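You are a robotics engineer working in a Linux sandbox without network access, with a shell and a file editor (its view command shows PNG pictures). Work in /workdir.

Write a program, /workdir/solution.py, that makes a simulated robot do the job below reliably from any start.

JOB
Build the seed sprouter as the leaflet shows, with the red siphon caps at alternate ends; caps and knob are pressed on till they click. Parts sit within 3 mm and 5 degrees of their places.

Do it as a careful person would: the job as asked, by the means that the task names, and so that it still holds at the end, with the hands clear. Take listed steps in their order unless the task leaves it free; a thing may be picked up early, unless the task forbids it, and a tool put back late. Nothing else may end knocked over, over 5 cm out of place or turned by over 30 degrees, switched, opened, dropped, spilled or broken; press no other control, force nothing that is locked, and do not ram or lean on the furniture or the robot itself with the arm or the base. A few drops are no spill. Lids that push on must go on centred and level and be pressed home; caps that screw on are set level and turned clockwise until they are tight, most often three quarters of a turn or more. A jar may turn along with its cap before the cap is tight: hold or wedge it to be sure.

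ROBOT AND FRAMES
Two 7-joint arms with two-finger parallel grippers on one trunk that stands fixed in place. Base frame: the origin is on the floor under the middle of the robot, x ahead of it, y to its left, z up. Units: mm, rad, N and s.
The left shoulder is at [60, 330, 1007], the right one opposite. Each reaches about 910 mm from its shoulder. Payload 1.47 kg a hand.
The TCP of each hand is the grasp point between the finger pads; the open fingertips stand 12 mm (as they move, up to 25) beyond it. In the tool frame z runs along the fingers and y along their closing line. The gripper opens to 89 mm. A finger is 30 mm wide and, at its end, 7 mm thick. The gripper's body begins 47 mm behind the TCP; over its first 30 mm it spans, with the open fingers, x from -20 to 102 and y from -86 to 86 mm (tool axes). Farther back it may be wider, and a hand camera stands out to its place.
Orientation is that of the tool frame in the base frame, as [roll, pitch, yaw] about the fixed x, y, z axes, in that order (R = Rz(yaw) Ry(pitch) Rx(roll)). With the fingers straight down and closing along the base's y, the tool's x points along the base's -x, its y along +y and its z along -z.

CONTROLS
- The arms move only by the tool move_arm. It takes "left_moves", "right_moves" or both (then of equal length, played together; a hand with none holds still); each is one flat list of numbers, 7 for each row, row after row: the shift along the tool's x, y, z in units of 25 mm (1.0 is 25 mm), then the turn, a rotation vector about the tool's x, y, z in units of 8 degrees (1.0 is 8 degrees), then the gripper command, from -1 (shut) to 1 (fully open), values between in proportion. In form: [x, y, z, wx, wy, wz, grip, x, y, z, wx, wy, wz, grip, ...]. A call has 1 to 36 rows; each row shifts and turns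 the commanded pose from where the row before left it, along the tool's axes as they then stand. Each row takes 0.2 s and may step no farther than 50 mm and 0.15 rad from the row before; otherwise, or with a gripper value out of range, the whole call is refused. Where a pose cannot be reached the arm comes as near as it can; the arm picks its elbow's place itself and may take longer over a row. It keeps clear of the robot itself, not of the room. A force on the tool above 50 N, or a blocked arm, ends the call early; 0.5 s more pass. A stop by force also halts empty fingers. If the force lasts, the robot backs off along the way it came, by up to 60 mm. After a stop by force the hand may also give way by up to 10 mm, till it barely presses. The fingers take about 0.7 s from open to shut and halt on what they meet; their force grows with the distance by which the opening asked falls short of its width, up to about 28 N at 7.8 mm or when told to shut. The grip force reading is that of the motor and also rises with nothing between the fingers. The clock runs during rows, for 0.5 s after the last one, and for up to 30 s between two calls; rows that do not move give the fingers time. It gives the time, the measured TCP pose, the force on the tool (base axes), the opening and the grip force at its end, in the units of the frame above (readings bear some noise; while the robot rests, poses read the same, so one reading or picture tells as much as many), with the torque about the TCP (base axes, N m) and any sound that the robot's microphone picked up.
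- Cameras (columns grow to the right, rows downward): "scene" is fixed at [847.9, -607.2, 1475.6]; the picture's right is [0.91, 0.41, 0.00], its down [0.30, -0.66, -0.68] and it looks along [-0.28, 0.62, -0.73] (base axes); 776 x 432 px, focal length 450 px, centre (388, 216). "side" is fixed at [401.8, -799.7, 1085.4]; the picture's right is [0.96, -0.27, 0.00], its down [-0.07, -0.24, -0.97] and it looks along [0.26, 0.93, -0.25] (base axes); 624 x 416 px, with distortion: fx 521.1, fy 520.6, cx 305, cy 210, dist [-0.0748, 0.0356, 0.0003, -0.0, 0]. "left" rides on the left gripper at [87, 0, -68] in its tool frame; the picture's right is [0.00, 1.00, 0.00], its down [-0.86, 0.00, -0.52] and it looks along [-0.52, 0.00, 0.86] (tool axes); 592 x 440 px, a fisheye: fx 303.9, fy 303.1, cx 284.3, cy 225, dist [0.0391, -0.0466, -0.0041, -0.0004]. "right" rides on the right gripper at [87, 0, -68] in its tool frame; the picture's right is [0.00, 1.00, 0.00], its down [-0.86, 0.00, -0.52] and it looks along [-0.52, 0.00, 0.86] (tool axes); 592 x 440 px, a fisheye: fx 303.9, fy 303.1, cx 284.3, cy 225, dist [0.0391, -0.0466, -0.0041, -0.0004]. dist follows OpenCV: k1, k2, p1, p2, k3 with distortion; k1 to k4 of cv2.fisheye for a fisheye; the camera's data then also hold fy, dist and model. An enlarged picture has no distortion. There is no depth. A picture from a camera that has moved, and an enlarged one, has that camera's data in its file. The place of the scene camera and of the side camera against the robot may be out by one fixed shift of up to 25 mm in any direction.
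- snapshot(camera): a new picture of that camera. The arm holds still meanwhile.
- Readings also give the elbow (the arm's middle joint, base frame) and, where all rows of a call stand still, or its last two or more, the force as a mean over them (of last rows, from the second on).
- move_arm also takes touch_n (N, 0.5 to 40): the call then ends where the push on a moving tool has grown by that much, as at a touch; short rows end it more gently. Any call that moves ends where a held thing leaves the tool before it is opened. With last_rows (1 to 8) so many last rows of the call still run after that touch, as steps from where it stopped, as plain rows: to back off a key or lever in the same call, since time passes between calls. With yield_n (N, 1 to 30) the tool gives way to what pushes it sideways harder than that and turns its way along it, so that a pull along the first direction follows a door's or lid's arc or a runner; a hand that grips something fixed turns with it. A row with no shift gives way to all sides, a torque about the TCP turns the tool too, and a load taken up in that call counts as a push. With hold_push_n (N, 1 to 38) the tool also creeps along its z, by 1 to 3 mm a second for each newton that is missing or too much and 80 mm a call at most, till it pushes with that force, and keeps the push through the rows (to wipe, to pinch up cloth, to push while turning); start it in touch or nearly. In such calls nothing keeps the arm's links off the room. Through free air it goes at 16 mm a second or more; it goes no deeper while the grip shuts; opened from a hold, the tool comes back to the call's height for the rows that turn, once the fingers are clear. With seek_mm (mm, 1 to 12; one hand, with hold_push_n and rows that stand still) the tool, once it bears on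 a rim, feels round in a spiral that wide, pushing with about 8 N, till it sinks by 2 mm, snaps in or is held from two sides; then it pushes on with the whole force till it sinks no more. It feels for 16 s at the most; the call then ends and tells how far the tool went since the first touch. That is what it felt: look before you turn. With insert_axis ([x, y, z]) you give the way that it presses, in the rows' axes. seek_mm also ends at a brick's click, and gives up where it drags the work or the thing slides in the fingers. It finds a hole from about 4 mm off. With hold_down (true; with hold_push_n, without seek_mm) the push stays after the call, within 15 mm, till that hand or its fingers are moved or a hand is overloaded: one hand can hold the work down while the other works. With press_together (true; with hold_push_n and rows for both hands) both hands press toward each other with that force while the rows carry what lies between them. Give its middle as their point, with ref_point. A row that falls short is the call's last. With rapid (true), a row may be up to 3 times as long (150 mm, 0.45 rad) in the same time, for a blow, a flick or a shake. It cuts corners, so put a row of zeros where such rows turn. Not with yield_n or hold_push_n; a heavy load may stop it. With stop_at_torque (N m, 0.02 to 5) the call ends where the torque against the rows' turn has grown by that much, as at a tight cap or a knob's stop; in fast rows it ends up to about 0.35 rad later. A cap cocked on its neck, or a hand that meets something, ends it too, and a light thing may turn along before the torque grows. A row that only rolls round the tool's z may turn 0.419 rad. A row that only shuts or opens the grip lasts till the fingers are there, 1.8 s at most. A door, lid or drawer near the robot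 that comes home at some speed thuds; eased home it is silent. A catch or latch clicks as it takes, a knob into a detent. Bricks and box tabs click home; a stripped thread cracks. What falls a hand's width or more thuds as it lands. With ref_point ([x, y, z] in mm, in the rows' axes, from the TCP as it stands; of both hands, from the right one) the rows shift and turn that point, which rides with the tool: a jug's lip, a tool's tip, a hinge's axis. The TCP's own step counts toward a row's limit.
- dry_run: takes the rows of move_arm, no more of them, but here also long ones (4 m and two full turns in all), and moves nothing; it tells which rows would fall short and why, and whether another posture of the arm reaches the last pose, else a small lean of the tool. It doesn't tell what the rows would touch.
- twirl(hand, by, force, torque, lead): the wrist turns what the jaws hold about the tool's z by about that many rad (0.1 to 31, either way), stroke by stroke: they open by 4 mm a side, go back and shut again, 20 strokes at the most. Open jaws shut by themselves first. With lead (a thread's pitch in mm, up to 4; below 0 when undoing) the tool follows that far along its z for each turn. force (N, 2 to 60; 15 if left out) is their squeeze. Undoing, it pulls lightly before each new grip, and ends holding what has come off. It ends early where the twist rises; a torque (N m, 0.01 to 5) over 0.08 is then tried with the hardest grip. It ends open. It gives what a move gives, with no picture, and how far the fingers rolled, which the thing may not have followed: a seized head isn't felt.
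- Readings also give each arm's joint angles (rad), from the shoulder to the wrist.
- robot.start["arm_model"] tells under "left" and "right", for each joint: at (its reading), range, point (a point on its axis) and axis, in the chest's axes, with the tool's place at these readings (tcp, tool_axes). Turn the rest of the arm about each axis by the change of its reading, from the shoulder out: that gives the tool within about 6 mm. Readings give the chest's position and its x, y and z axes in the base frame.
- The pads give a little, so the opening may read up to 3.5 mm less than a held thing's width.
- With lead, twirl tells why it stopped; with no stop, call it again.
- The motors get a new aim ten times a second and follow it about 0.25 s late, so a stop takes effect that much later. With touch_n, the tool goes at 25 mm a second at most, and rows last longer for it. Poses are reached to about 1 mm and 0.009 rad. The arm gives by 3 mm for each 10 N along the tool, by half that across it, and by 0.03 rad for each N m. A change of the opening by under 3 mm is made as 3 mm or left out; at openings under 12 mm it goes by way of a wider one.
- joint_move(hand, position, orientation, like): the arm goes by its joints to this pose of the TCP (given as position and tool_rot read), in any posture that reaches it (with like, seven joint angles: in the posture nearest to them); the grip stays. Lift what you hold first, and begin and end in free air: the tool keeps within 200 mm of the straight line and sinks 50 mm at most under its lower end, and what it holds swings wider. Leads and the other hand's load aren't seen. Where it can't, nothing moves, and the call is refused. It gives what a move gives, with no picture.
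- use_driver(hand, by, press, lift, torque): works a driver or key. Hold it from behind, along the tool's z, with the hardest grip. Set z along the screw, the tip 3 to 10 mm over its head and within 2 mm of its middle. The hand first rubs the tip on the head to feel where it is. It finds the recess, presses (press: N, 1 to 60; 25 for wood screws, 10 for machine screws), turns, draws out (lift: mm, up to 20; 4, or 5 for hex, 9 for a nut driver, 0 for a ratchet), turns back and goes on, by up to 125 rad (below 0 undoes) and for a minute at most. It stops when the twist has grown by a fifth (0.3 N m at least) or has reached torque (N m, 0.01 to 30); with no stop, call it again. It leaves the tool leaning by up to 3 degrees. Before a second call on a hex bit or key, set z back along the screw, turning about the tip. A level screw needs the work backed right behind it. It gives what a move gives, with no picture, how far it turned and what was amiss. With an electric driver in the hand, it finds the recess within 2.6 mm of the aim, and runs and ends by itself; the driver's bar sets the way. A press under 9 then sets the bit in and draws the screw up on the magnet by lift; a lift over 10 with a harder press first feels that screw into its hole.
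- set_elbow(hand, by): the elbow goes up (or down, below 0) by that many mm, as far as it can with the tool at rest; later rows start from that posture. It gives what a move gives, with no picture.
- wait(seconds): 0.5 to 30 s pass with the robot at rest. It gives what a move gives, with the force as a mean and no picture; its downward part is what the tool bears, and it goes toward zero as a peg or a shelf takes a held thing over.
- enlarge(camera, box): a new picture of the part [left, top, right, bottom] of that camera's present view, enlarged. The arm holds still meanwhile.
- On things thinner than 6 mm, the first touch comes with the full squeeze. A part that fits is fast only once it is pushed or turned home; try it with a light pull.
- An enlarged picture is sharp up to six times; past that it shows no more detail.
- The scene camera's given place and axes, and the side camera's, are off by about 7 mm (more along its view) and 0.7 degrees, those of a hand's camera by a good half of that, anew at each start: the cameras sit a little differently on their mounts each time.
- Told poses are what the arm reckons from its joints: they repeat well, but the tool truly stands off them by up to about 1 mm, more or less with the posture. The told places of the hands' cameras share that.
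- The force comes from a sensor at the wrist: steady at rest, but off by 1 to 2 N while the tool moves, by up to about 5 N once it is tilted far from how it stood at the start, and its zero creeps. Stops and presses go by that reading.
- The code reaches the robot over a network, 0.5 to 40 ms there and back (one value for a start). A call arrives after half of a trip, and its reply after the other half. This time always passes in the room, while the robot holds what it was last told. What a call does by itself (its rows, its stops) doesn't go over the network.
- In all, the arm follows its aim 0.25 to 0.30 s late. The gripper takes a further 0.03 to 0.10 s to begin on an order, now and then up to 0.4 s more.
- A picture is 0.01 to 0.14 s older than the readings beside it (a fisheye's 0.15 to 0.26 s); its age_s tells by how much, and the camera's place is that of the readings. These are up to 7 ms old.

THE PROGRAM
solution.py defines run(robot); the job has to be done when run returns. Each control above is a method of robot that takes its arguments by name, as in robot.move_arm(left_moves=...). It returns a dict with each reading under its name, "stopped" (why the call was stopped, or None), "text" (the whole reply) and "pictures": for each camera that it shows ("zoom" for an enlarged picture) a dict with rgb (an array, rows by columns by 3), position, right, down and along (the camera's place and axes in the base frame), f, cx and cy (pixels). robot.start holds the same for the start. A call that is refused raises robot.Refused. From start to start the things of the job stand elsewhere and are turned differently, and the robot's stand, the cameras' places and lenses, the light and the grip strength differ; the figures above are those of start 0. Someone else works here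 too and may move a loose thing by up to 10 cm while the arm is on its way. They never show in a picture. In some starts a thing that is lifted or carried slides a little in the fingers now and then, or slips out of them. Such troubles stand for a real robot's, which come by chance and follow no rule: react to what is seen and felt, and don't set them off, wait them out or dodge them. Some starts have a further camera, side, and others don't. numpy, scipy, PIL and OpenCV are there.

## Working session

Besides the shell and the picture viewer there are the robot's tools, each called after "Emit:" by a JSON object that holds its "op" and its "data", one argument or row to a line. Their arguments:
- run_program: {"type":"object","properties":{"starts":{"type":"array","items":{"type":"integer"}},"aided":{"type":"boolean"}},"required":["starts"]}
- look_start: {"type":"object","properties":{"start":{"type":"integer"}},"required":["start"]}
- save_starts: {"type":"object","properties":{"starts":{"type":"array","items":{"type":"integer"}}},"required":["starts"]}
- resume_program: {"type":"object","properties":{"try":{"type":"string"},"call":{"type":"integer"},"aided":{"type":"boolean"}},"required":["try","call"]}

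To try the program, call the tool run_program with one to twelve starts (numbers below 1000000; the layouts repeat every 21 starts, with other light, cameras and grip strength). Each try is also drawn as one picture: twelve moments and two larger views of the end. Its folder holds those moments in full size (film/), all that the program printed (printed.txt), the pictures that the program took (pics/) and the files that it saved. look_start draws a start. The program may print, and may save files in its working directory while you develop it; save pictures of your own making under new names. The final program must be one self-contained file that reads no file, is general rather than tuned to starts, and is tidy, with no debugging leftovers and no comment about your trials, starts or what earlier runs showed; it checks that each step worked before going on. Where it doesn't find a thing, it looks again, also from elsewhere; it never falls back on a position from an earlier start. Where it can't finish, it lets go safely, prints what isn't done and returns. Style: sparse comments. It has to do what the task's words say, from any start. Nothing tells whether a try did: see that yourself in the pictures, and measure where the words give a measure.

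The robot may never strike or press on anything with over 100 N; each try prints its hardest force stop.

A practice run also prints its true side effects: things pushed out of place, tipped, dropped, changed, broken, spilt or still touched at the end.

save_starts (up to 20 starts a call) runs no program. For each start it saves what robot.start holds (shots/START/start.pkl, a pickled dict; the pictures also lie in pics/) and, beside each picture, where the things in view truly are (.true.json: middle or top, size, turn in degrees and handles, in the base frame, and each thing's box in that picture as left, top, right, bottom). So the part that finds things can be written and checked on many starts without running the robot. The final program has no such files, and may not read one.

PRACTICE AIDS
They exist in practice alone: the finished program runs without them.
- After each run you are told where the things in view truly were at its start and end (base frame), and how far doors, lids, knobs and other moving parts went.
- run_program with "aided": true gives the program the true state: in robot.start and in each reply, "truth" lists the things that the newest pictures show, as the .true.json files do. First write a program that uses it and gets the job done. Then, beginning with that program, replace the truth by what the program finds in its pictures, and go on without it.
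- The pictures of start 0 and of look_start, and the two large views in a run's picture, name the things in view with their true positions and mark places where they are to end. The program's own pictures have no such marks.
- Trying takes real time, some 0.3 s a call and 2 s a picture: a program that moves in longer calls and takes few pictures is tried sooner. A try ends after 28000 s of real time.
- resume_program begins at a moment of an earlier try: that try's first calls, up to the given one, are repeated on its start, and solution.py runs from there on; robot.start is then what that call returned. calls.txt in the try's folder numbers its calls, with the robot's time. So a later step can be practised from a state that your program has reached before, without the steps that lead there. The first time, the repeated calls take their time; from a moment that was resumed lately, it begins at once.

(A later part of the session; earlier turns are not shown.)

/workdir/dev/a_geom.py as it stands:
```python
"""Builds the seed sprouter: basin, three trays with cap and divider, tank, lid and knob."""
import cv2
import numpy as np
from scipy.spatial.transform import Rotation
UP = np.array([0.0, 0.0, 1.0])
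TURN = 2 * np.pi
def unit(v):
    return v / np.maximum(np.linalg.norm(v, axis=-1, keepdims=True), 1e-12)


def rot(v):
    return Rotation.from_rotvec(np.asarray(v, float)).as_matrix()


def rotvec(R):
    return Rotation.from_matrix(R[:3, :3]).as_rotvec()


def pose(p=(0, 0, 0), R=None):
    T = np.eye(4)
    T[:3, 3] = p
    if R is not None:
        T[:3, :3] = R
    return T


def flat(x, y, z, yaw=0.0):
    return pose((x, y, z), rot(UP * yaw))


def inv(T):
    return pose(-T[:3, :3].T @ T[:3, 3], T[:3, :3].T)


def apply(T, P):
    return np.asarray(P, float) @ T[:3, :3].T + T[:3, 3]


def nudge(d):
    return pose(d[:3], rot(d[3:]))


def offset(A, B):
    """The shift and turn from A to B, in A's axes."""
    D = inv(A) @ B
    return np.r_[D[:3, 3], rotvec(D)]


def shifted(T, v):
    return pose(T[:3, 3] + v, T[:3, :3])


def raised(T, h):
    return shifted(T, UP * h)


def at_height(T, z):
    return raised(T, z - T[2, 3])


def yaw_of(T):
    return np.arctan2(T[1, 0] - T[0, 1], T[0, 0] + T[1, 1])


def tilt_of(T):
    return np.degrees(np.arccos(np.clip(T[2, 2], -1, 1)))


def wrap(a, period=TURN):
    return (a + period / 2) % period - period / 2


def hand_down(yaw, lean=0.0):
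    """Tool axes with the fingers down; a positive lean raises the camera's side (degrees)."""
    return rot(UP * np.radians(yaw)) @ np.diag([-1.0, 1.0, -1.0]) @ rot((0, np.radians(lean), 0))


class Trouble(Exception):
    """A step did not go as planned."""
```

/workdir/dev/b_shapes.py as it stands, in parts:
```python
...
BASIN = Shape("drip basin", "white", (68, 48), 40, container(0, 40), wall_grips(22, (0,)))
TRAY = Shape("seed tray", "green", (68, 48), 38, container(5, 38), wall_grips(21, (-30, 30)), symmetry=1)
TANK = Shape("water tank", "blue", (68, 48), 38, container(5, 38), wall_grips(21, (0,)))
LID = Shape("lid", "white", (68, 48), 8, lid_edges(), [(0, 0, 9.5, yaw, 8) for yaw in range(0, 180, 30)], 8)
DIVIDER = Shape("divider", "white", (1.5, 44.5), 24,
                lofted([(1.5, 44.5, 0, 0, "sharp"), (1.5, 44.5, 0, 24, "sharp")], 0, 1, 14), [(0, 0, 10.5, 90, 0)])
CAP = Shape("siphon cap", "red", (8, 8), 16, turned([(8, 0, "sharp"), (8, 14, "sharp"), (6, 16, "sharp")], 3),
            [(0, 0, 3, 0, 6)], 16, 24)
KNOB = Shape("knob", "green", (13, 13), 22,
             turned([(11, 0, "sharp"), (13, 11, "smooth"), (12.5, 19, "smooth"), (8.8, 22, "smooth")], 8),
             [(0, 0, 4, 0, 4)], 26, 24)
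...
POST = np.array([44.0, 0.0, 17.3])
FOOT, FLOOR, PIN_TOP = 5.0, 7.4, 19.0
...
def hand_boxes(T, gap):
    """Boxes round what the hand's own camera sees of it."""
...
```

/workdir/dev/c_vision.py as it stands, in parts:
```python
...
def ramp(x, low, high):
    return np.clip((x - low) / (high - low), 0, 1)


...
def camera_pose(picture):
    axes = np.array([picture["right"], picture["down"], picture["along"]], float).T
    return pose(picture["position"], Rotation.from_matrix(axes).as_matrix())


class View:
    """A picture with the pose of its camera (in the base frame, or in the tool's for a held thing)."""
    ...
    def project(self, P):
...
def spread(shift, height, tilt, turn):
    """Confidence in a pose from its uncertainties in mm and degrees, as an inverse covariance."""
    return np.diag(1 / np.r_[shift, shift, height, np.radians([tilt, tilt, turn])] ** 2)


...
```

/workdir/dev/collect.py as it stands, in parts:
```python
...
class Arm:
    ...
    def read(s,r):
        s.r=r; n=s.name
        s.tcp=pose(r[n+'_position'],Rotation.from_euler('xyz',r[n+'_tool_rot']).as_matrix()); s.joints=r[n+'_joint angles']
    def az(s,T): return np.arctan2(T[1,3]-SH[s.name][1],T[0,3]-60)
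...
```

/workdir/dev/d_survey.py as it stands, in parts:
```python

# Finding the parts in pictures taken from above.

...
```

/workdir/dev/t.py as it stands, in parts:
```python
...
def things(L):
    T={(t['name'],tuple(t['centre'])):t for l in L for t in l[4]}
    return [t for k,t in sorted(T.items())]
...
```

```bash
cd /workdir; cat > dev/e_arm.py <<'E'


# The arms.

ROW = np.r_[[25.0] * 3, [np.radians(8)] * 3]
OPEN, TIP = 88.8, 25.2
WRIST, WRIST_OFFSET, UPPER_ARM, FOREARM = 247.0, 76.0, 297.7, 351.2


def gaps(first, second):
    """The distance (at least) between each box of one list and each of another; below 0 where they overlap."""
    (A, p), (B, q) = (map(np.array, zip(*boxes)) for boxes in (first, second))
    R = np.einsum("nji,mjk->nmki", A[:, :3, :3], B[:, :3, :3])
    t = np.einsum("nji,nmj->nmi", A[:, :3, :3], B[:, :3, 3] - A[:, None, :3, 3])
    own = np.broadcast_to(np.eye(3), R.shape)
    crossed = np.cross(own[:, :, :, None], R[:, :, None]).reshape(*t.shape[:2], 9, 3)
    axes = np.concatenate([own, R, unit(crossed + 1e-6)], 2)
    apart = np.abs(axes @ t[..., None]) - np.abs(axes) @ p[:, None, :, None]
    return (apart - np.abs(axes @ R.swapaxes(2, 3)) @ q[..., None]).max((2, 3))


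def between(A, B, step, turn=0.13):
    """Poses on the straight way from A to B, without A."""
    shift, w = B[:3, 3] - A[:3, 3], offset(A, B)[3:]
    count = int(np.ceil(max(np.linalg.norm(shift) / step, np.linalg.norm(w) / turn, 0.5)))
    return [pose(A[:3, 3] + shift * t, A[:3, :3] @ rot(w * t)) for t in np.arange(1, count + 1) / count]


class Arm:
    def __init__(self, robot, name):
        self.robot, self.name = robot, name
        self.side = 1 if name == "left" else -1
        start = robot.start
        chest = pose(start["chest position"], np.array(start["chest axes"]).T)
        self.shoulder = apply(chest, start["arm_model"][name]["point"][0])
        self.home = pose(self.shoulder + (320, 0, 50), hand_down(180, 10))
        self.sounds = ""
        self.read(start)
        self.aim, self.opening = self.tcp, OPEN
        self.lens = start["pictures"][name]
        self.mount = inv(self.tcp) @ camera_pose(self.lens)
        self.fault, self.balance = np.eye(4), 1.0
        self.load, self.held = None, None
        self.ground = None

    def read(self, reply):
        own = {key.split("_", 1)[1]: value for key, value in reply.items() if key.startswith(self.name + "_")}
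        self.tcp = pose(own["position"], Rotation.from_euler("xyz", own["tool_rot"]).as_matrix())
        self.force, self.gap = np.array(own["contact_force"]), own["finger_gap"]
        self.stopped = reply["stopped"]
        self.sounds += reply["text"]

    def twist(self, T):
        """The roll of the wrist, from where the camera points at the shoulder."""
        x, y, _ = apply(inv(T), self.shoulder)
        return self.side * np.arctan2(y, x) % TURN

    def strain(self, T):
        """How near a pose is to the arm's limits: 0 is easy, 1 is out of reach."""
        x, y, z = apply(inv(T), self.shoulder)
        out, along = np.hypot(x, y) - WRIST_OFFSET, -z - WRIST
        stretch = np.clip(np.hypot(out, along), 200, UPPER_ARM + FOREARM - 1)
        bend = np.arctan2(out, along) - np.arccos((FOREARM ** 2 + stretch ** 2 - UPPER_ARM ** 2) / (2 * FOREARM * stretch))
        twist = np.degrees(self.twist(T))
        return max(ramp(stretch, 590, 640), ramp(stretch, 300, 240), ramp(bend, 0.85, 0.55), ramp(abs(twist - 170), 95, 148))

    def body(self, T, gap):
        """Boxes round the hand, its camera, the wrist and the forearm."""
        parts = [((69, 0, -98), (49, 28, 52)), ((-5, 0, -115), (47, 60, 38)), ((0, 0, -225), (48, 48, 75))]
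        inward = unit(apply(inv(T), self.shoulder) * (1, 1, 0))
        wrist = apply(T, inward * WRIST_OFFSET - UP * WRIST)
        x, y, _ = self.shoulder - wrist
        forearm = flat(*wrist, np.arctan2(y, x)) @ pose((110, 0, 0)), np.array([160.0, 50, 50])
        return [*hand_boxes(T, gap)[1:], forearm, *((T @ pose(c), np.array(half, float)) for c, half in parts)]

    def volume(self, T):
        return self.body(T, max(self.gap, self.opening)) + self.carried(T)

    def carried(self, T):
        return [self.load.shape.box(T @ self.held)] if self.load else []

    def sweep(self, A, B):
        """Poses from A to B that turn the way round which the wrist allows."""
        bearing = [np.arctan2(*(T[:3, 3] - self.shoulder)[1::-1]) for T in (A, B)]
        about = self.side * (self.twist(B) - self.twist(A)) + bearing[1] - bearing[0]
        about += wrap(yaw_of(B @ inv(A)) - about)
        rest = rotvec((rot(UP * about) @ A[:3, :3]).T @ B[:3, :3])
        shift = B[:3, 3] - A[:3, 3]
        count = int(max(np.linalg.norm(shift) / 34, (abs(about) + np.linalg.norm(rest)) / 0.12)) + 1
        return [pose(A[:3, 3] + shift * t, rot(UP * about * t) @ A[:3, :3] @ rot(rest * t))
                for t in np.arange(1, count + 1) / count]

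    def rows(self, way):
        grip = 2 * self.opening / OPEN - 1
        rows = [np.r_[offset(A, B) / ROW, grip] for A, B in zip([self.aim, *way], way)]
        return [{self.name + "_moves": np.concatenate(rows[i:i + 36]).tolist()} for i in range(0, len(rows), 36)]

    def follow(self, poses, step=45.0, rest=2, **options):
        """Moves through the poses; tells whether something stopped the hand."""
        way = [self.aim]
        for T in poses:
            way += between(way[-1], T, step)
        for rows in self.rows(way[1:] + way[-1:] * rest):
            self.read(self.robot.move_arm(**rows, **options))
            if self.stopped:
                break
        miss = offset(way[-1], self.tcp)
        note("move", self.name, way[-1][:3, 3], miss * DEG, self.force, self.gap, self.stopped, options)  #dbg
        strayed = self.stopped or np.linalg.norm(miss[:3]) > 2.5 or np.linalg.norm(miss[3:]) > 0.03
        self.aim = self.tcp if strayed else way[-1]
        return bool(self.stopped)

    def shift(self, v, **options):
        return self.follow([shifted(self.aim, v)], **options)

    def lower(self, distance, force=3.0, step=2.0):
        return self.shift(-UP * distance, step=step, rest=1, touch_n=force)

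    def align(self, T, tolerance=0.35):
        """Goes to a pose close by, and corrects what the joints fall short of it."""
        for _ in range(4):
            miss = offset(self.tcp, T)
            if np.linalg.norm(miss[:3]) < tolerance and np.linalg.norm(miss[3:]) < 0.012:
                return
            if self.follow([self.aim @ nudge(miss)], step=15.0):
                raise Trouble("the hand met something")

    def grip(self, opening):
        self.opening = opening
        self.follow([], rest=3)

    def view(self, picture, T):
        hand = hand_boxes(T, self.gap) + self.carried(T)
        return View(picture, T @ self.mount @ self.fault, hand, self.balance)

    def picture(self, centre=None, radius=0.0):
        """A picture from the hand's camera, enlarged round a point if one is given."""
        if centre is None:
            return self.robot.snapshot(camera=self.name)["pictures"][self.name]
        whole = self.view(self.lens, self.tcp)
        size = np.array(whole.rgb.shape[1::-1])
        half = int(np.clip(1.1 * self.lens["f"] * radius / np.linalg.norm(centre - whole.eye), 40, size[1] / 2))
        u, v = np.clip(whole.project(centre), half, size - half).astype(int).tolist()
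        return self.robot.enlarge(camera=self.name, box=[u - half, v - half, u + half, v + half])["pictures"]["zoom"]

    def look(self, centre=None, radius=0.0):
        picture = self.picture(centre, radius)
        view = View(picture, camera_pose(picture) @ self.fault, hand_boxes(self.tcp, self.gap) + self.carried(self.tcp), self.balance)
        return view

    def calibrate(self):
        """Finds how the camera sits on its mount from the outline of the open fingers, and its colour cast."""
        picture = self.picture(self.tcp[:3, 3], 58)
        camera = inv(self.tcp) @ camera_pose(picture)
        fit = Fit([View(picture, camera)], FINGERS, np.eye(4), spread(8, 8, 0.4, 0.4), (12, 8, 5, 3, 1.5, 1))
        note("fingers", self.name, fit.score, offset(np.eye(4), fit.pose) * DEG)  #dbg
        if fit.score < 0.55:
            return False
        self.fault = inv(camera) @ inv(fit.pose) @ camera
        rgb = self.picture()["rgb"].reshape(-1, 3) + 1.0
        grey = rgb[(rgb.max(1) < 1.35 * rgb.min(1)) & (rgb[:, 1] > np.median(rgb[:, 1])) & (rgb.max(1) < 250)]
        if len(grey) > 1000:
            self.balance = np.median(grey.mean(1, keepdims=True) / grey, 0)
        return True
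E
cat > dev/f_plan.py <<'E'


# What stands where, and how the hands get to it.

LEANS = (0, 8, -8, 16, -16, 24, -24)


class Part:
    def __init__(self, shape, T):
        self.shape, self.pose = shape, T
        self.turn_known = shape is not TRAY


def tool_on(grip, lean):
    """The tool's pose in a part's frame; a leaning hand holds a small part near the low corner of its pads."""
    x, y, z, yaw, room = grip
    R = hand_down(yaw, lean)
    along = -np.sign(lean) * min(room, abs(lean) / 2)
    z += (15 - abs(along)) * np.sin(np.radians(abs(lean)))
    return pose((x, y, z) - R @ (along, 0, TIP), R)


def opening_for(shape):
    return shape.width + 15


class Scene:
    def __init__(self):
        self.board = None
        self.loose = []
        self.holders = []
        self.stack = []
        self.top = None

    @property
    def ground(self):
        return self.board[2, 3] + BOARD.height

    def stack_height(self):
        """How far the underside of the stack's top part is above the board."""
        return sum(shape.height - FOOT for shape in self.stack[:-1])

    def stack_box(self, depth=0.0):
        top = self.stack[-1].height + (PIN_TOP - LID.height) * (self.stack[-1] is LID) - depth
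        below = self.stack_height()
        return self.top @ pose((0, 0, (top - below) / 2)), np.array([68, 48, (top + below) / 2])

    def stack_boxes(self):
        if not self.stack:
            return []
        shape = self.stack[-1]
        if shape is LID:
            return [self.stack_box(PIN_TOP - LID.height + 4)]
        walls = [((x, 0, 19), (1.5, 48, 19)) for x in (-66.5, 66.5)] + [((0, y, 19), (68, 1.5, 19)) for y in (-46.5, 46.5)]
        return [self.stack_box(shape.height), *((self.top @ pose(c), np.array(half)) for c, half in walls)]

    def room(self):
        """The leaflet behind the board, and the space beyond the board's ends."""
        leaflet = self.board @ pose((280, 0, 135), rot((0, np.radians(35), 0))), np.array([15.0, 200, 175])
        ends = [(self.board @ pose((0, y, 300)), np.array([500.0, 50, 400])) for y in (-700, 680)]
        return [leaflet, *ends]

    def obstacles(self, but=None):
        parts = [part.shape.box(part.pose) for part in self.loose if part is not but]
        return self.room() + self.stack_boxes() + parts

    def effort(self, arm, T, shape, rise, obstacles):
        """How awkward it is to come down to a tool pose; infinite where it can't be done."""
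        strain = max(arm.strain(T), arm.strain(raised(T, rise)))
        if strain >= 1:
            return np.inf
        room = gaps(arm.body(T, opening_for(shape)), obstacles).min()
        return strain ** 2 + 2 * ramp(room, 12, 0) ** 2 if room > 1 else np.inf

    def plan(self, part, targets, arms):
        """The easiest way to bring a part to one of the targets: the arm, and the part's and tool's poses."""
        shape, obstacles = part.shape, self.obstacles(part)
        best = np.inf, None
        for arm in arms:
            for lean in LEANS:
                for grip in shape.grips:
                    G = tool_on(grip, lean)
                    cost = abs(lean) / 25
                    choice = []
                    for poses, rise in (([part.pose], 45), (targets, 50)):
                        poses = [T @ S for T in poses for S in shape.turns]
                        if cost < best[0]:
                            costs = [self.effort(arm, T @ G, shape, rise, obstacles) + 0.02 * abs(arm.twist(T @ G) - 3)
                                     for T in poses]
                            cost += min(costs)
                            choice.append(poses[np.argmin(costs)])
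                    if cost < best[0]:
                        best = cost, (arm, G, *choice)
        note("plan", shape.name, best[0], best[1] and best[1][0].name, best[1] and 180 - tilt_of(best[1][1]))  #dbg
        return best[1]

    def route(self, arm, B):
        """The lowest way to B on which the hand and its load stay in reach and clear of things."""
        A = arm.aim
        obstacles = self.obstacles(arm.load) + [BOARD.box(self.board)] + self.holders
        margin = min(15, *(gaps(arm.volume(T), obstacles).min() - 1 for T in (A, B)))
        straight = arm.sweep(A, B)
        along = np.arange(1, len(straight) + 1) / len(straight)
        for rise in (0, 25, 50, 80, 120, 170, 230):
            for climb in (0.5, 0.25, 0.0):
                level = max(A[2, 3], B[2, 3]) + rise
                heights = np.interp(along, (0, climb, 1 - climb, 1), (A[2, 3], level, level, B[2, 3]))
                way = [arm.within_reach(at_height(T, z)) for T, z in zip(straight[:-1], heights)] + [B]
                if not climb:
                    way = [arm.within_reach(at_height(A, level)), *way[:-1], arm.within_reach(at_height(B, level)), B]
                way = [T for P, Q in zip([A, *way], way) for T in between(P, Q, 45)]
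                if all(arm.strain(T) < 1 and gaps(arm.volume(T), obstacles).min() >= margin for T in way[:-1]):
                    return way
        raise Trouble("there is no clear way for the hand")

    def free_places(self, shape, yaws, but=None):
        """Poses all over the board, with the distance from each to the fixed things and to every loose part."""
        places = [at_height(self.board @ flat(x, y, 0, yaw), self.ground) for yaw in yaws
                  for y in np.arange(-330, 331, 10) for x in np.arange(-145, 140, 5 if shape in CONTAINERS else 10)]
        extent = np.abs(np.array([inv(self.board)[:3, :3] @ T[:3, :3] for T in places])) @ shape.half
        inside = np.abs(apply(inv(self.board), [T[:3, 3] for T in places]))[:, 0] + extent[:, 0] < BOARD.half[0] - 4
        places = [T for T, ok in zip(places, inside) if ok]
        boxes = [shape.box(T) for T in places]
        fixed = gaps(boxes, self.room() + self.holders + ([self.stack_box()] if self.stack else [])).min(1)
        return places, fixed, {part: gaps(boxes, [part.shape.box(part.pose)])[:, 0] for part in self.loose if part is not but}

    def building_site(self, basin, arms):
        """A place for the basin that both arms reach, and the small parts that are in its way."""
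        places, fixed, apart = self.free_places(BASIN, np.radians([90, 60, 120, 0]), basin)
        xy = np.array([T[:2, 3] for T in places])
        reach = np.max([np.linalg.norm(xy - arm.shoulder[:2], axis=1) for arm in arms], 0)
        cost = (np.maximum(reach - 620, 0) / 70) ** 3 + 0.5 * np.abs([T[0, 0] for T in places]) + 5 * ramp(fixed, 40, 15)
        near = {}
        for part, gap in apart.items():
            if part.shape.round:
                near[part] = gap < (45 if part.shape is KNOB else 32)
                cost += np.where(near[part], 1.2, 0.3 * ramp(gap, 70, 30))
            else:
                cost += 3 * ramp(gap, 35, 10) + 100 * (gap < 10)
        best = np.argmin(cost)
        return places[best], [part for part in near if near[part][best]]

    def resting_places(self, part, arms, keep_off=()):
        """Free places on the board where a part can be put down and taken up again, the handiest first."""
        shape = part.shape
        places, fixed, apart = self.free_places(shape, [0] if shape.round else np.radians([0, 45, 90, 135]), part)
        xy = np.array([T[:2, 3] for T in places])
        reach = np.max([np.linalg.norm(xy - arm.shoulder[:2], axis=1) for arm in arms], 0)
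        gap = np.min([fixed, *apart.values()], 0)
        cost = ramp(reach, 640, 740) * 3 + 3 * ramp(gap, 40, 10) + np.linalg.norm(xy - part.pose[:2, 3], axis=1) / 300
        cost += 3 * (np.abs(apply(inv(self.board), [T[:3, 3] for T in places])[:, 0]) > BOARD.half[0] - 25)
        for box in [*keep_off, *([self.stack_box()] if self.stack else [])]:
            cost += 5 * ramp(gaps([shape.box(T) for T in places], [box])[:, 0], 70, 30)
        return [places[i] for i in np.argsort(cost)[:1] if gap[i] > 8]
E
python3 - <<'E'
p='/workdir/dev/e_arm.py'; s=open(p).read()
s=s.replace('''    def body(self''','''    def within_reach(self, T):
        """The pose itself, or the same one drawn in toward the shoulder until the arm can take it."""
        inward = unit((self.shoulder - T[:3, 3]) * (1, 1, 0))
        nearer = (shifted(T, inward * d) for d in range(0, 200, 8))
        return next((P for P in nearer if self.strain(P) < 0.97), T)

    def body(self''')
open(p,'w').write(s)
E
cat > /tmp/plan_test.py <<'E'
exec(open('/workdir/dev/t.py').read())
import json,time
DEG=np.array(D)
def note(*a): pass
NM={'drip basin':BASIN,'seed tray':TRAY,'water tank':TANK,'sprouter lid':LID,'divider':DIVIDER,'siphon cap':CAP,'lid knob':KNOB}
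class R: pass
for n in range(20):
    T={}
    for f in glob.glob(f'/workdir/shots/{n}/pics/*.true.json'):
        d=json.load(open(f)); d=d if isinstance(d,list) else d.get('things',d)
        for t in d: T[(t['name'],tuple(t['centre']))]=t
    r=R(); r.start=pickle.load(open(f'/workdir/shots/{n}/start.pkl','rb'))
    arms=[Arm(r,'right'),Arm(r,'left')]
    S=Scene()
    for k,t in T.items():
        if k[0] in NM:
            sh=NM[k[0]]; h=19 if sh is LID else sh.height
            S.loose.append(Part(sh,flat(*t['centre'][:2],t['centre'][2]-h/2,np.radians(t['yaw']))))
    dv=sorted([p.pose[:3,3] for p in S.loose if p.shape is DIVIDER],key=lambda p:p[1])
    S.board=flat(dv[0][0]-60,dv[0][1]+360,740)
    S.holders=[(p.pose@pose((0,0,4)),np.array([8,35,4.])) for p in S.loose if p.shape is DIVIDER]
    basin=[p for p in S.loose if p.shape is BASIN][0]
    t0=time.time()
    site,near=S.building_site(basin,arms)
    out='%2d site %s y%.0f R%.0f L%.0f'%(n,site[:2,3].round(),np.degrees(yaw_of(site)),*[np.linalg.norm(site[:2,3]-a.shoulder[:2]) for a in arms])
    def do(p,targets):
        global out
        pl=S.plan(p,targets,arms)
        if not pl: out+=' NOPLAN(%s)'%p.shape.name; return None
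        arm,G,P,Q=pl
        out+=' %s%s%.0f'%(p.shape.name.split()[-1][0].upper(),arm.name[0],180-tilt_of(G))
        arm.opening=arm.gap=opening_for(p.shape)
        try:
            arm.aim=arm.home; S.route(arm,raised(P@G,40))
            arm.aim=raised(P@G,40); arm.load,arm.held=p,inv(G); S.route(arm,raised(Q@G,50))
        except Trouble: out+='!route'
        arm.load=None
        return Q
    for p in near:
        p.pose=do(p,S.resting_places(p,arms,[BASIN.box(site)]))
    out+=' |'
    S.top=do(basin,[site]); S.loose.remove(basin); S.stack=[BASIN]
    for sh in [TRAY,CAP,DIVIDER]*3+[TANK,LID,KNOB]:
        p=min([p for p in S.loose if p.shape is sh],key=lambda p:np.linalg.norm(p.pose[:2,3]-S.top[:2,3]))
        seat={CAP:flat(44,0,7.4),DIVIDER:flat(0,0,7.4),KNOB:flat(0,0,8)}.get(sh,flat(0,0,S.stack[-1].height-5,np.pi))
        Q=do(p,[S.top@seat]); S.loose.remove(p)
        if sh in (TRAY,TANK,LID): S.stack.append(sh); S.top=S.top@seat
    print(out,'%.1fs'%(time.time()-t0))
E
python3 /tmp/plan_test.py
```

```text
 0 site [650.  -4.] y120 R674 L678 | Bl0 Tl0 Cr8 Dr0 Tl8 Cl0 Dr8 Tl24 Cr0 Dr8 Tl0 Lr16 Kr16 1.5s
 1 site [589.  50.] y90 R651 L598 | Bl0 Tl0 Cl0 Dr0 Tl0 Cr0 Dr0 Tl0 Cr0 Dr0 Tl0 Lr8 Kr8 1.4s
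 2 site [579.  70.] y90 R655 L580 | Bl0 Tl0 Cr0 Dr8 Tl0 Cl0 Dr0 Tl16 Cr0 Dr0 Tl0 Lr16 Kr8 1.3s
 3 site [577. 113.] y90 R681 L561 | Bl0 Tl0 Cl0 Dr8 Tl0 Cl0 Dr8 Tl0 Cl16 Dr8 Tl0 Lr16 Kl8 1.4s
 4 site [579. 100.] y90 R674 L568 Cr0 | Bl0 Tl0 Cl0 Dr8 Tl0 Cr0 Dr8 Tl0 Cl0 Dr8 Tl0 Lr16!route Kr8 1.6s
 5 site [629.  20.] y120 R668 L648 | Bl0 Tl0 Cl0 Dr8 Tl0 Cr0 Dr8 Tl0 Cr0 Dr8 Tl0 Lr16 Kr8 1.4s
 6 site [ 579. -110.] y90 R564 L680 Kr0 | Bl0 Tl0 Cr0 Dr8 Tl0 Cr8 Dr8 Tl16 Cr0 Dr16 Tl0 Ll16 Kr0 1.5s
 7 site [577. -37.] y90 R595 L634 Cl0 | Bl0 Tl0 Cl0 Dr8 Tl0 Cl0 Dr8 Tl0 Cr0 Dr8 Tl0 Ll16 Kr0 1.6s
 8 site [599.  66.] y90 R669 L600 | Bl0 Tl0 Cl0 Dr8 Tl0 Cr0 Dr8 Tl8 Cr8 Dr8 Tl0 Lr8 Kr8 1.3s
 9 site [579. 100.] y90 R674 L568 | Bl0 Tl0 Cl0 Dr8 Tl0 Cr0 Dr8 Tl16 Cl8 Dr8 Tl0 Lr16 Kr8 1.5s
10 site [579.  10.] y90 R621 L610 Cr0 | Bl0 Tl0 Cr0 Dr0 Tl0 Cr0 Dr0 Tl0 Cr0 Dr0 Tl0 Lr8 Kr0 1.4s
11 site [ 579. -100.] y90 R568 L674 Kr0 | Bl0 Tl0 Cr0 Dr8 Tl8 Cr0 Dr8 Tl24 Cr8 Dr16 Tl0 Ll16 Kr0 1.6s
12 site [574.   4.] y90 R613 L609 Cr0 | Bl8 Tl0 Cr0 Dr0 Tl0 Cr0 Dr0 Tl0 Cr0 Dr0 Tl0 Lr8 Kr0 1.4s
13 site [579.  90.] y90 R668 L571 Cl0 | Bl0 Tl0 Cr0 Dr8 Tl0 Cl0 Dr8 Tl0 Cr0 Dr8 Tl0 Ll16 Kl0 1.6s
14 site [579. 130.] y90 R693 L556 | Bl0 Tl0 Cl0 Dr8 Tl0 Cl0 Dr8 Tl0 Cr0 Dr8 Tl0 Ll16 Kr16 1.5s
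15 site [579. -20.] y90 R605 L626 Cl0 Cl0 | Bl0 Tl0 Cr0 Dr16 Tl0 Cl0 Dr8 Tl8 Cl0 Dr8 Tl0 Ll16 Kr0 1.8s
16 site [581. -37.] y90 R598 L637 Cl0 Cl16 | Bl0 Tl0 Cl0 Dr8 Tl0 Cl0 Dr8 Tl16 Cl16 Dr8 Tl0 Ll16 Kr0 1.8s
17 site [627.   5.] y90 R659 L653 Cr0 | Bl0 Tl0 Cr0 Dr8 Tl0 Cr0 Dr0 Tl8 Cr0 Dr0 Tl0 NOPLAN(lid) Kr16 1.5s
18 site [576.  87.] y90 R663 L570 Cr0 | Bl0 Tl0 Cl0 Dr8 Tl0 Cr0 Dr8 Tl0 Cl8 Dr8 Tl0 Lr16 Kr8 1.6s
19 site [577.  80.] y90 R660 L574 Cr0 | Bl0 Tl0 Cr0 Dr8 Tl0 Cl0 Dr8 Tl0 Cr0 NOPLAN(divider) Tl0 Ll24 Kr8 1.5s
```

```bash
cd /workdir; python3 - <<'E'
s=open('/tmp/plan_test.py').read()
s=s.replace("if not pl: out+=' NOPLAN(%s)'%p.shape.name; return None","""if not pl:
            out+=' NOPLAN(%s)'%p.shape.name
            ob=S.obstacles(p)
            for arm in arms:
                for lean in LEANS:
                    G=tool_on(p.shape.grips[0],lean)
                    print(n,arm.name,lean,[['%.2f %.2f %.0f#%d'%(arm.strain(T@U@G),arm.strain(raised(T@U@G,50)),gaps(arm.body(T@U@G,20),ob).min(),gaps(arm.body(T@U@G,20),ob).min(1).argmin()) for U in p.shape.turns] for T in (p.pose,targets[0])])
            return None""").replace('range(20)','(17,19)')
exec(s)
E
```

```text
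17 right 0 [['1.00 1.00 19#2', '1.00 1.00 19#5'], ['0.51 0.86 22#1', '0.67 0.86 21#1']]
17 right 8 [['1.00 1.00 18#2', '1.00 1.00 19#5'], ['0.16 0.52 21#1', '0.88 1.00 21#1']]
17 right -8 [['1.00 1.00 19#2', '1.00 1.00 18#5'], ['0.88 1.00 21#1', '0.66 0.67 21#1']]
17 right 16 [['1.00 1.00 18#2', '1.00 1.00 19#5'], ['0.00 0.17 22#1', '1.00 1.00 22#1']]
17 right -16 [['1.00 1.00 19#2', '1.00 1.00 18#5'], ['1.00 1.00 22#4', '0.64 0.66 22#1']]
17 right 24 [['1.00 1.00 18#2', '1.00 1.00 19#5'], ['0.00 0.00 22#4', '1.00 1.00 22#4']]
17 right -24 [['1.00 1.00 19#2', '1.00 1.00 18#5'], ['1.00 1.00 22#1', '0.60 0.63 22#1']]
17 left 0 [['1.00 1.00 19#2', '1.00 1.00 19#5'], ['0.66 0.77 22#1', '0.41 0.77 21#1']]
17 left 8 [['1.00 1.00 18#2', '1.00 1.00 19#5'], ['0.77 1.00 21#1', '0.07 0.43 21#1']]
17 left -8 [['1.00 1.00 19#2', '1.00 1.00 18#5'], ['0.64 0.65 21#1', '0.77 1.00 21#1']]
17 left 16 [['1.00 1.00 18#2', '1.00 1.00 19#5'], ['1.00 1.00 22#1', '0.00 0.09 22#1']]
17 left -16 [['1.00 1.00 19#2', '1.00 1.00 18#5'], ['0.62 0.64 22#4', '1.00 1.00 22#1']]
17 left 24 [['1.00 1.00 18#2', '1.00 1.00 19#5'], ['1.00 1.00 22#4', '0.00 0.00 22#4']]
17 left -24 [['1.00 1.00 19#2', '1.00 1.00 18#5'], ['0.58 0.61 22#1', '1.00 1.00 22#1']]
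17 site [627.   5.] y90 R659 L653 Cr0 | Bl0 Tl0 Cr0 Dr8 Tl0 Cr0 Dr0 Tl8 Cr0 Dr0 Tl0 NOPLAN(lid) Kr16 1.7s
19 right 0 [['1.00 1.00 1#0', '0.43 0.52 1#3'], ['0.69 0.69 17#0', '0.21 0.48 17#0']]
19 right 8 [['1.00 1.00 1#0', '0.00 0.00 -0#3'], ['0.84 1.00 17#0', '0.00 0.00 17#0']]
19 right -8 [['1.00 1.00 -0#0', '1.00 1.00 1#3'], ['0.67 0.67 17#0', '0.84 1.00 17#0']]
19 right 16 [['1.00 1.00 1#0', '0.26 0.00 -0#4'], ['1.00 1.00 17#0', '0.00 0.00 17#0']]
19 right -16 [['1.00 1.00 -0#1', '1.00 1.00 1#3'], ['0.63 0.65 17#0', '1.00 1.00 17#0']]
19 right 24 [['1.00 1.00 2#0', '1.00 0.74 -1#4'], ['1.00 1.00 17#0', '0.00 0.00 17#0']]
19 right -24 [['1.00 1.00 -1#1', '1.00 1.00 2#3'], ['0.58 0.61 17#3', '1.00 1.00 17#3']]
19 left 0 [['1.00 1.00 1#0', '1.00 1.00 1#3'], ['0.93 0.93 17#0', '0.00 0.00 17#0']]
19 left 8 [['1.00 1.00 1#0', '1.00 1.00 -0#3'], ['0.94 0.93 17#0', '0.00 0.00 17#0']]
19 left -8 [['1.00 1.00 -0#0', '1.00 1.00 1#3'], ['0.91 0.91 17#0', '0.00 0.00 17#0']]
19 left 16 [['1.00 1.00 1#0', '1.00 1.00 -0#4'], ['0.94 0.93 17#0', '0.00 0.00 17#0']]
19 left -16 [['1.00 1.00 -0#1', '1.00 1.00 1#3'], ['0.88 0.89 17#0', '0.00 0.28 17#0']]
19 left 24 [['1.00 1.00 2#0', '1.00 1.00 -1#4'], ['0.93 0.95 17#0', '0.62 0.17 17#0']]
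19 left -24 [['1.00 1.00 -1#1', '1.00 1.00 2#3'], ['0.84 0.86 17#3', '0.67 0.95 17#3']]
19 site [577.  80.] y90 R660 L574 Cr0 | Bl0 Tl0 Cr0 Dr8 Tl0 Cl0 Dr8 Tl0 Cr0 NOPLAN(divider) Tl0 Ll24 Kr8 1.6s
```

```bash
cd /workdir; python3 - <<'E'
s=open('/tmp/plan_test.py').read()
s=s.replace("if not pl: out+=' NOPLAN(%s)'%p.shape.name; return None","""if not pl:
            out+=' NOPLAN(%s)'%p.shape.name
            ob=S.obstacles(p)
            for arm in arms[:1]:
              for g in p.shape.grips:
                for lean in (8,16,24):
                    G=tool_on(g,lean)
                    print(n,arm.name,g[3],lean,[['%.2f %.2f %.0f#%d'%(arm.strain(T@U@G),arm.strain(raised(T@U@G,50)),gaps(arm.body(T@U@G,20),ob).min(),gaps(arm.body(T@U@G,20),ob).min(1).argmin()) for U in p.shape.turns] for T in (p.pose,targets[0])])
            return None""").replace('range(20)','(17,)')
exec(s)
E
```

```text
17 right 0 8 [['1.00 1.00 18#2', '1.00 1.00 19#5'], ['0.16 0.52 21#1', '0.88 1.00 21#1']]
17 right 0 16 [['1.00 1.00 18#2', '1.00 1.00 19#5'], ['0.00 0.17 22#1', '1.00 1.00 22#1']]
17 right 0 24 [['1.00 1.00 18#2', '1.00 1.00 19#5'], ['0.00 0.00 22#4', '1.00 1.00 22#4']]
17 right 30 8 [['1.00 1.00 8#7', '1.00 1.00 -1#8'], ['0.52 0.87 20#0', '0.53 0.89 20#0']]
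17 right 30 16 [['1.00 1.00 13#7', '1.00 1.00 -11#8'], ['0.53 0.87 20#0', '0.56 0.90 20#0']]
17 right 30 24 [['1.00 1.00 20#7', '1.00 1.00 -21#8'], ['0.55 0.88 24#4', '0.60 0.92 24#4']]
17 right 60 8 [['1.00 1.00 -24#7', '1.00 1.00 -7#8'], ['0.87 1.00 19#0', '0.17 0.53 19#0']]
17 right 60 16 [['1.00 1.00 -16#7', '1.00 1.00 -24#8'], ['1.00 1.00 17#0', '0.00 0.19 17#0']]
17 right 60 24 [['1.00 1.00 -3#7', '0.76 0.80 -40#8'], ['1.00 1.00 23#0', '0.00 0.00 23#0']]
17 right 90 8 [['1.00 1.00 -27#7', '1.00 1.00 13#8'], ['1.00 1.00 26#3', '0.00 0.27 26#3']]
17 right 90 16 [['1.00 1.00 -17#7', '0.66 0.71 -7#8'], ['1.00 1.00 22#0', '0.00 0.00 22#0']]
17 right 90 24 [['1.00 1.00 -2#7', '0.17 0.10 -28#8'], ['1.00 1.00 25#0', '0.00 0.00 25#0']]
17 right 120 8 [['1.00 1.00 -8#7', '1.00 1.00 -6#8'], ['1.00 1.00 19#3', '0.00 0.17 19#3']]
17 right 120 16 [['1.00 1.00 -8#7', '0.55 0.60 -24#8'], ['1.00 1.00 17#3', '0.00 0.00 17#3']]
17 right 120 24 [['1.00 1.00 -4#7', '0.45 0.16 -40#8'], ['1.00 1.00 23#3', '0.03 0.00 23#3']]
17 right 150 8 [['1.00 1.00 18#8', '1.00 1.00 0#8'], ['1.00 1.00 20#3', '0.00 0.26 20#3']]
17 right 150 16 [['1.00 1.00 24#8', '0.79 0.85 0#8'], ['1.00 1.00 20#3', '0.00 0.00 20#3']]
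17 right 150 24 [['1.00 1.00 27#5', '0.28 0.30 0#8'], ['1.00 1.00 24#1', '0.00 0.00 24#1']]
17 site [627.   5.] y90 R659 L653 Cr0 | Bl0 Tl0 Cr0 Dr8 Tl0 Cr0 Dr0 Tl8 Cr0 Dr0 Tl0 NOPLAN(lid) Kr16 1.7s
```

```bash
cd /workdir; python3 - <<'E'
p='dev/f_plan.py'; s=open(p).read()
s=s.replace('''                    cost = abs(lean) / 25
''','''                    cost = abs(lean) / 25 + (shape is DIVIDER) * abs(grip[1]) / 20
''')
s=s.replace('''        return best[1]

    def route''','''        return best

    def route''')
s=s.replace("""        note("plan", shape.name, best[0], best[1] and best[1][0].name, best[1] and 180 - tilt_of(best[1][1]))  #dbg
""","")
s=s.replace('return shape.width + 15','return shape.width + (12 if shape is DIVIDER else 15)')
a=s.index('    def building_site'); b=s.index('    def resting_places')
s=s[:a]+'''    def seats(self, shape):
        """The poses in which a part belongs on the stack. A tray goes on the one below end for end."""
        below = self.stack[-1]
        if shape is CAP:
            return [self.top @ flat(*POST[:2], FLOOR)]
        if shape in (DIVIDER, KNOB):
            return [self.top @ flat(0, 0, FLOOR if shape is DIVIDER else LID.height)]
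        return [self.top @ S @ flat(0, 0, below.height - FOOT, np.pi) for S in below.turns]

    def nearest(self, shape):
        parts = [part for part in self.loose if part.shape is shape]
        return sorted(parts, key=lambda part: np.linalg.norm(part.pose[:2, 3] - self.top[:2, 3]))

    def rehearse(self, site, gone, arms):
        """The effort of the whole build at a site."""
        trial = copy.copy(self)
        trial.loose, trial.stack, trial.top = [part for part in self.loose if part not in gone], [BASIN], site
        total = 0
        for shape in ORDER:
            for part in trial.nearest(shape)[:1]:
                total += min(trial.plan(part, trial.seats(shape), arms)[0], 10)
                trial.loose.remove(part)
            if shape in (TRAY, TANK, LID):
                trial.top, trial.stack = trial.seats(shape)[0], [*trial.stack, shape]
        return total

    def building_site(self, basin, arms):
        """A place for the basin that both arms reach, and the small parts that are in its way."""
        places, fixed, apart = self.free_places(BASIN, np.radians([90, 60, 120, 0]), basin)
        xy = np.array([T[:2, 3] for T in places])
        reach = np.max([np.linalg.norm(xy - arm.shoulder[:2], axis=1) for arm in arms], 0)
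        cost = (np.maximum(reach - 620, 0) / 70) ** 3 + 0.5 * np.abs([T[0, 0] for T in places]) + 5 * ramp(fixed, 40, 15)
        near = {part: gap < (45 if part.shape is KNOB else 32) for part, gap in apart.items() if part.shape.round}
        for part, gap in apart.items():
            if part in near:
                cost += np.where(near[part], 1.2, 0.3 * ramp(gap, 70, 30))
            else:
                cost += 3 * ramp(gap, 35, 10) + 100 * (gap < 10)
        options = []
        for _ in range(5):
            i = np.argmin(cost)
            in_way = [part for part in near if near[part][i]]
            options.append((cost[i] + 0.5 * self.rehearse(places[i], [basin, *in_way], arms), places[i], in_way))
            cost[np.linalg.norm(xy - xy[i], axis=1) < 28] = np.inf
        return min(options, key=lambda option: option[0])[1:]

'''+s[b:]
s=s.replace('LEANS = (0, 8, -8, 16, -16, 24, -24)\n','ORDER = [TRAY, DIVIDER, CAP] * 3 + [TANK, LID, KNOB]\nLEANS = (0, 8, -8, 16, -16, 24, -24)\n')
open(p,'w').write(s)
p='dev/a_geom.py'; s=open(p).read()
s=s.replace('import cv2\n','import copy\n\nimport cv2\n')
open(p,'w').write(s)
p='dev/b_shapes.py'; s=open(p).read()
s=s.replace('''0, 1, 14), [(0, 0, 10.5, 90, 0)])''','''0, 1, 14),
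                [(0, y, 10.5, 90, 0) for y in (0, -18, 18)])''')
open(p,'w').write(s)
s=open('/tmp/plan_test.py').read()
s=s.replace('pl=S.plan(p,targets,arms)','c,pl=S.plan(p,targets,arms)').replace('[TRAY,CAP,DIVIDER]*3+[TANK,LID,KNOB]','ORDER')
open('/tmp/plan_test.py','w').write(s)
E
python3 /tmp/plan_test.py
```

```text
 0 site [575.   6.] y90 R615 L608 Cr0 | Bl0 Tl0 Dr0 Cr0 Tl0 Dr0 Cr0 Tl0 Dr0 Cr0 Tl0 Lr8 Kr16 4.1s
 1 site [589.  50.] y90 R651 L598 | Bl0 Tl0 Dr0 Cl0 Tl0 Dr0 Cr0 Tl0 Dr0 Cr0 Tl0 Lr8 Kr8 4.3s
 2 site [579.  70.] y90 R655 L580 | Bl0 Tl0 Dr8 Cr0 Tl0 Dr0 Cl0 Tl16 Dr0 Cr0 Tl0 Lr16 Kr8 3.9s
 3 site [577. 113.] y90 R681 L561 | Bl0 Tl0 Dr8 Cl0 Tl0 Dr8 Cl0 Tl0 Dr8 Cl16 Tl0 Lr16 Kl8 4.1s
 4 site [579. 100.] y90 R674 L568 Cr0 | Bl0 Tl0 Dr8 Cl0 Tl0 Dr8 Cr0 Tl0 Dr8 Cl0 Tl0 Lr16!route Kr8 3.6s
 5 site [579.  60.] y90 R649 L585 Cr0 | Bl0 Tl0 Dr8 Cl0 Tl0 Dr0 Cr0 Tl0 Dr0 Cl8 Tl0 Lr16 Kr8 4.6s
 6 site [579. 120.] y90 R687 L560 Cl0 Cl0 | Bl0 Tl0 Dr16 Cl0 Tl0 Dr8 Cl0 Tl8 Dr8 Cl0 Tl0 Ll16 Kl8 4.0s
 7 site [577. -37.] y90 R595 L634 Cl0 | Bl0 Tl0 Dr8 Cl0 Tl0 Dr8 Cl0 Tl0 Dr8 Cr0 Tl0 Ll16 Kr0 3.9s
 8 site [579.  46.] y90 R641 L592 Cr0 | Bl0 Tl0 Dr0 Cl0 Tl0 Dr0 Cr0 Tl0 Dr0 Cr0 Tl0 Lr8 Kr0 3.6s
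 9 site [579. 100.] y90 R674 L568 | Bl0 Tl0 Dr8 Cl0 Tl0 Dr8 Cr0 Tl16 Dr8 Cl8 Tl0 Lr16 Kr8 4.1s
10 site [579.  10.] y90 R621 L610 Cr0 | Bl0 Tl0 Dr0 Cr0 Tl0 Dr0 Cr0 Tl0 Dr0 Cr0 Tl0 Lr8 Kr0 3.2s
11 site [ 579. -100.] y90 R568 L674 Kr0 | Bl0 Tl0 Dr8 Cr0 Tl8 Dr8 Cr0 Tl24 Dr16 Cr8 Tl0 Ll16 Kr0 3.8s
12 site [574.   4.] y90 R613 L609 Cr0 | Bl8 Tl0 Dr0 Cr0 Tl0 Dr0 Cr0 Tl0 Dr0 Cr0 Tl0 Lr8 Kr0 3.1s
13 site [579.  90.] y90 R668 L571 Cl0 | Bl0 Tl0 Dr8 Cr0 Tl0 Dr8 Cl0 Tl0 Dr8 Cr0 Tl0 Ll16 Kl0 4.2s
14 site [579.  90.] y90 R668 L572 Cl0 | Bl0 Tl0 Dr8 Cl0 Tl0 Dr8 Cl0 Tl0 Dr8 Cr0 Tl0 Ll16 Kr8 4.4s
15 site [579. -20.] y90 R605 L626 Cl0 Cl0 | Bl0 Tl0 Dr16 Cr0 Tl0 Dr8 Cl0 Tl8 Dr8 Cl0 Tl0 Ll16 Kr0 3.3s
16 site [581. -37.] y90 R598 L637 Cl0 Cl16 | Bl0 Tl0 Dr8 Cl0 Tl0 Dr8 Cl0 Tl16 Dr8 Cl16 Tl0 Ll16 Kr0 3.3s
17 site [577. 115.] y90 R682 L560 Cl0 | Bl0 Tl0 Dr8 Cr0 Tl0 Dr8 Cl0 Tl0 Dr8 Cr0 Tl0 Lr16 Kr16 4.6s
18 site [576.  87.] y90 R663 L570 Cr0 | Bl0 Tl0 Dr8 Cl0 Tl0 Dr8 Cr0 Tl0 Dr8 Cl8 Tl0 Lr16 Kr8 3.9s
19 site [577.  80.] y90 R660 L574 Cr0 | Bl0 Tl0 Dr8 Cr0 Tl0 Dr8 Cl0 Tl0 Dr8 Cr0 Tl0 Ll24 Kr8 3.9s
```

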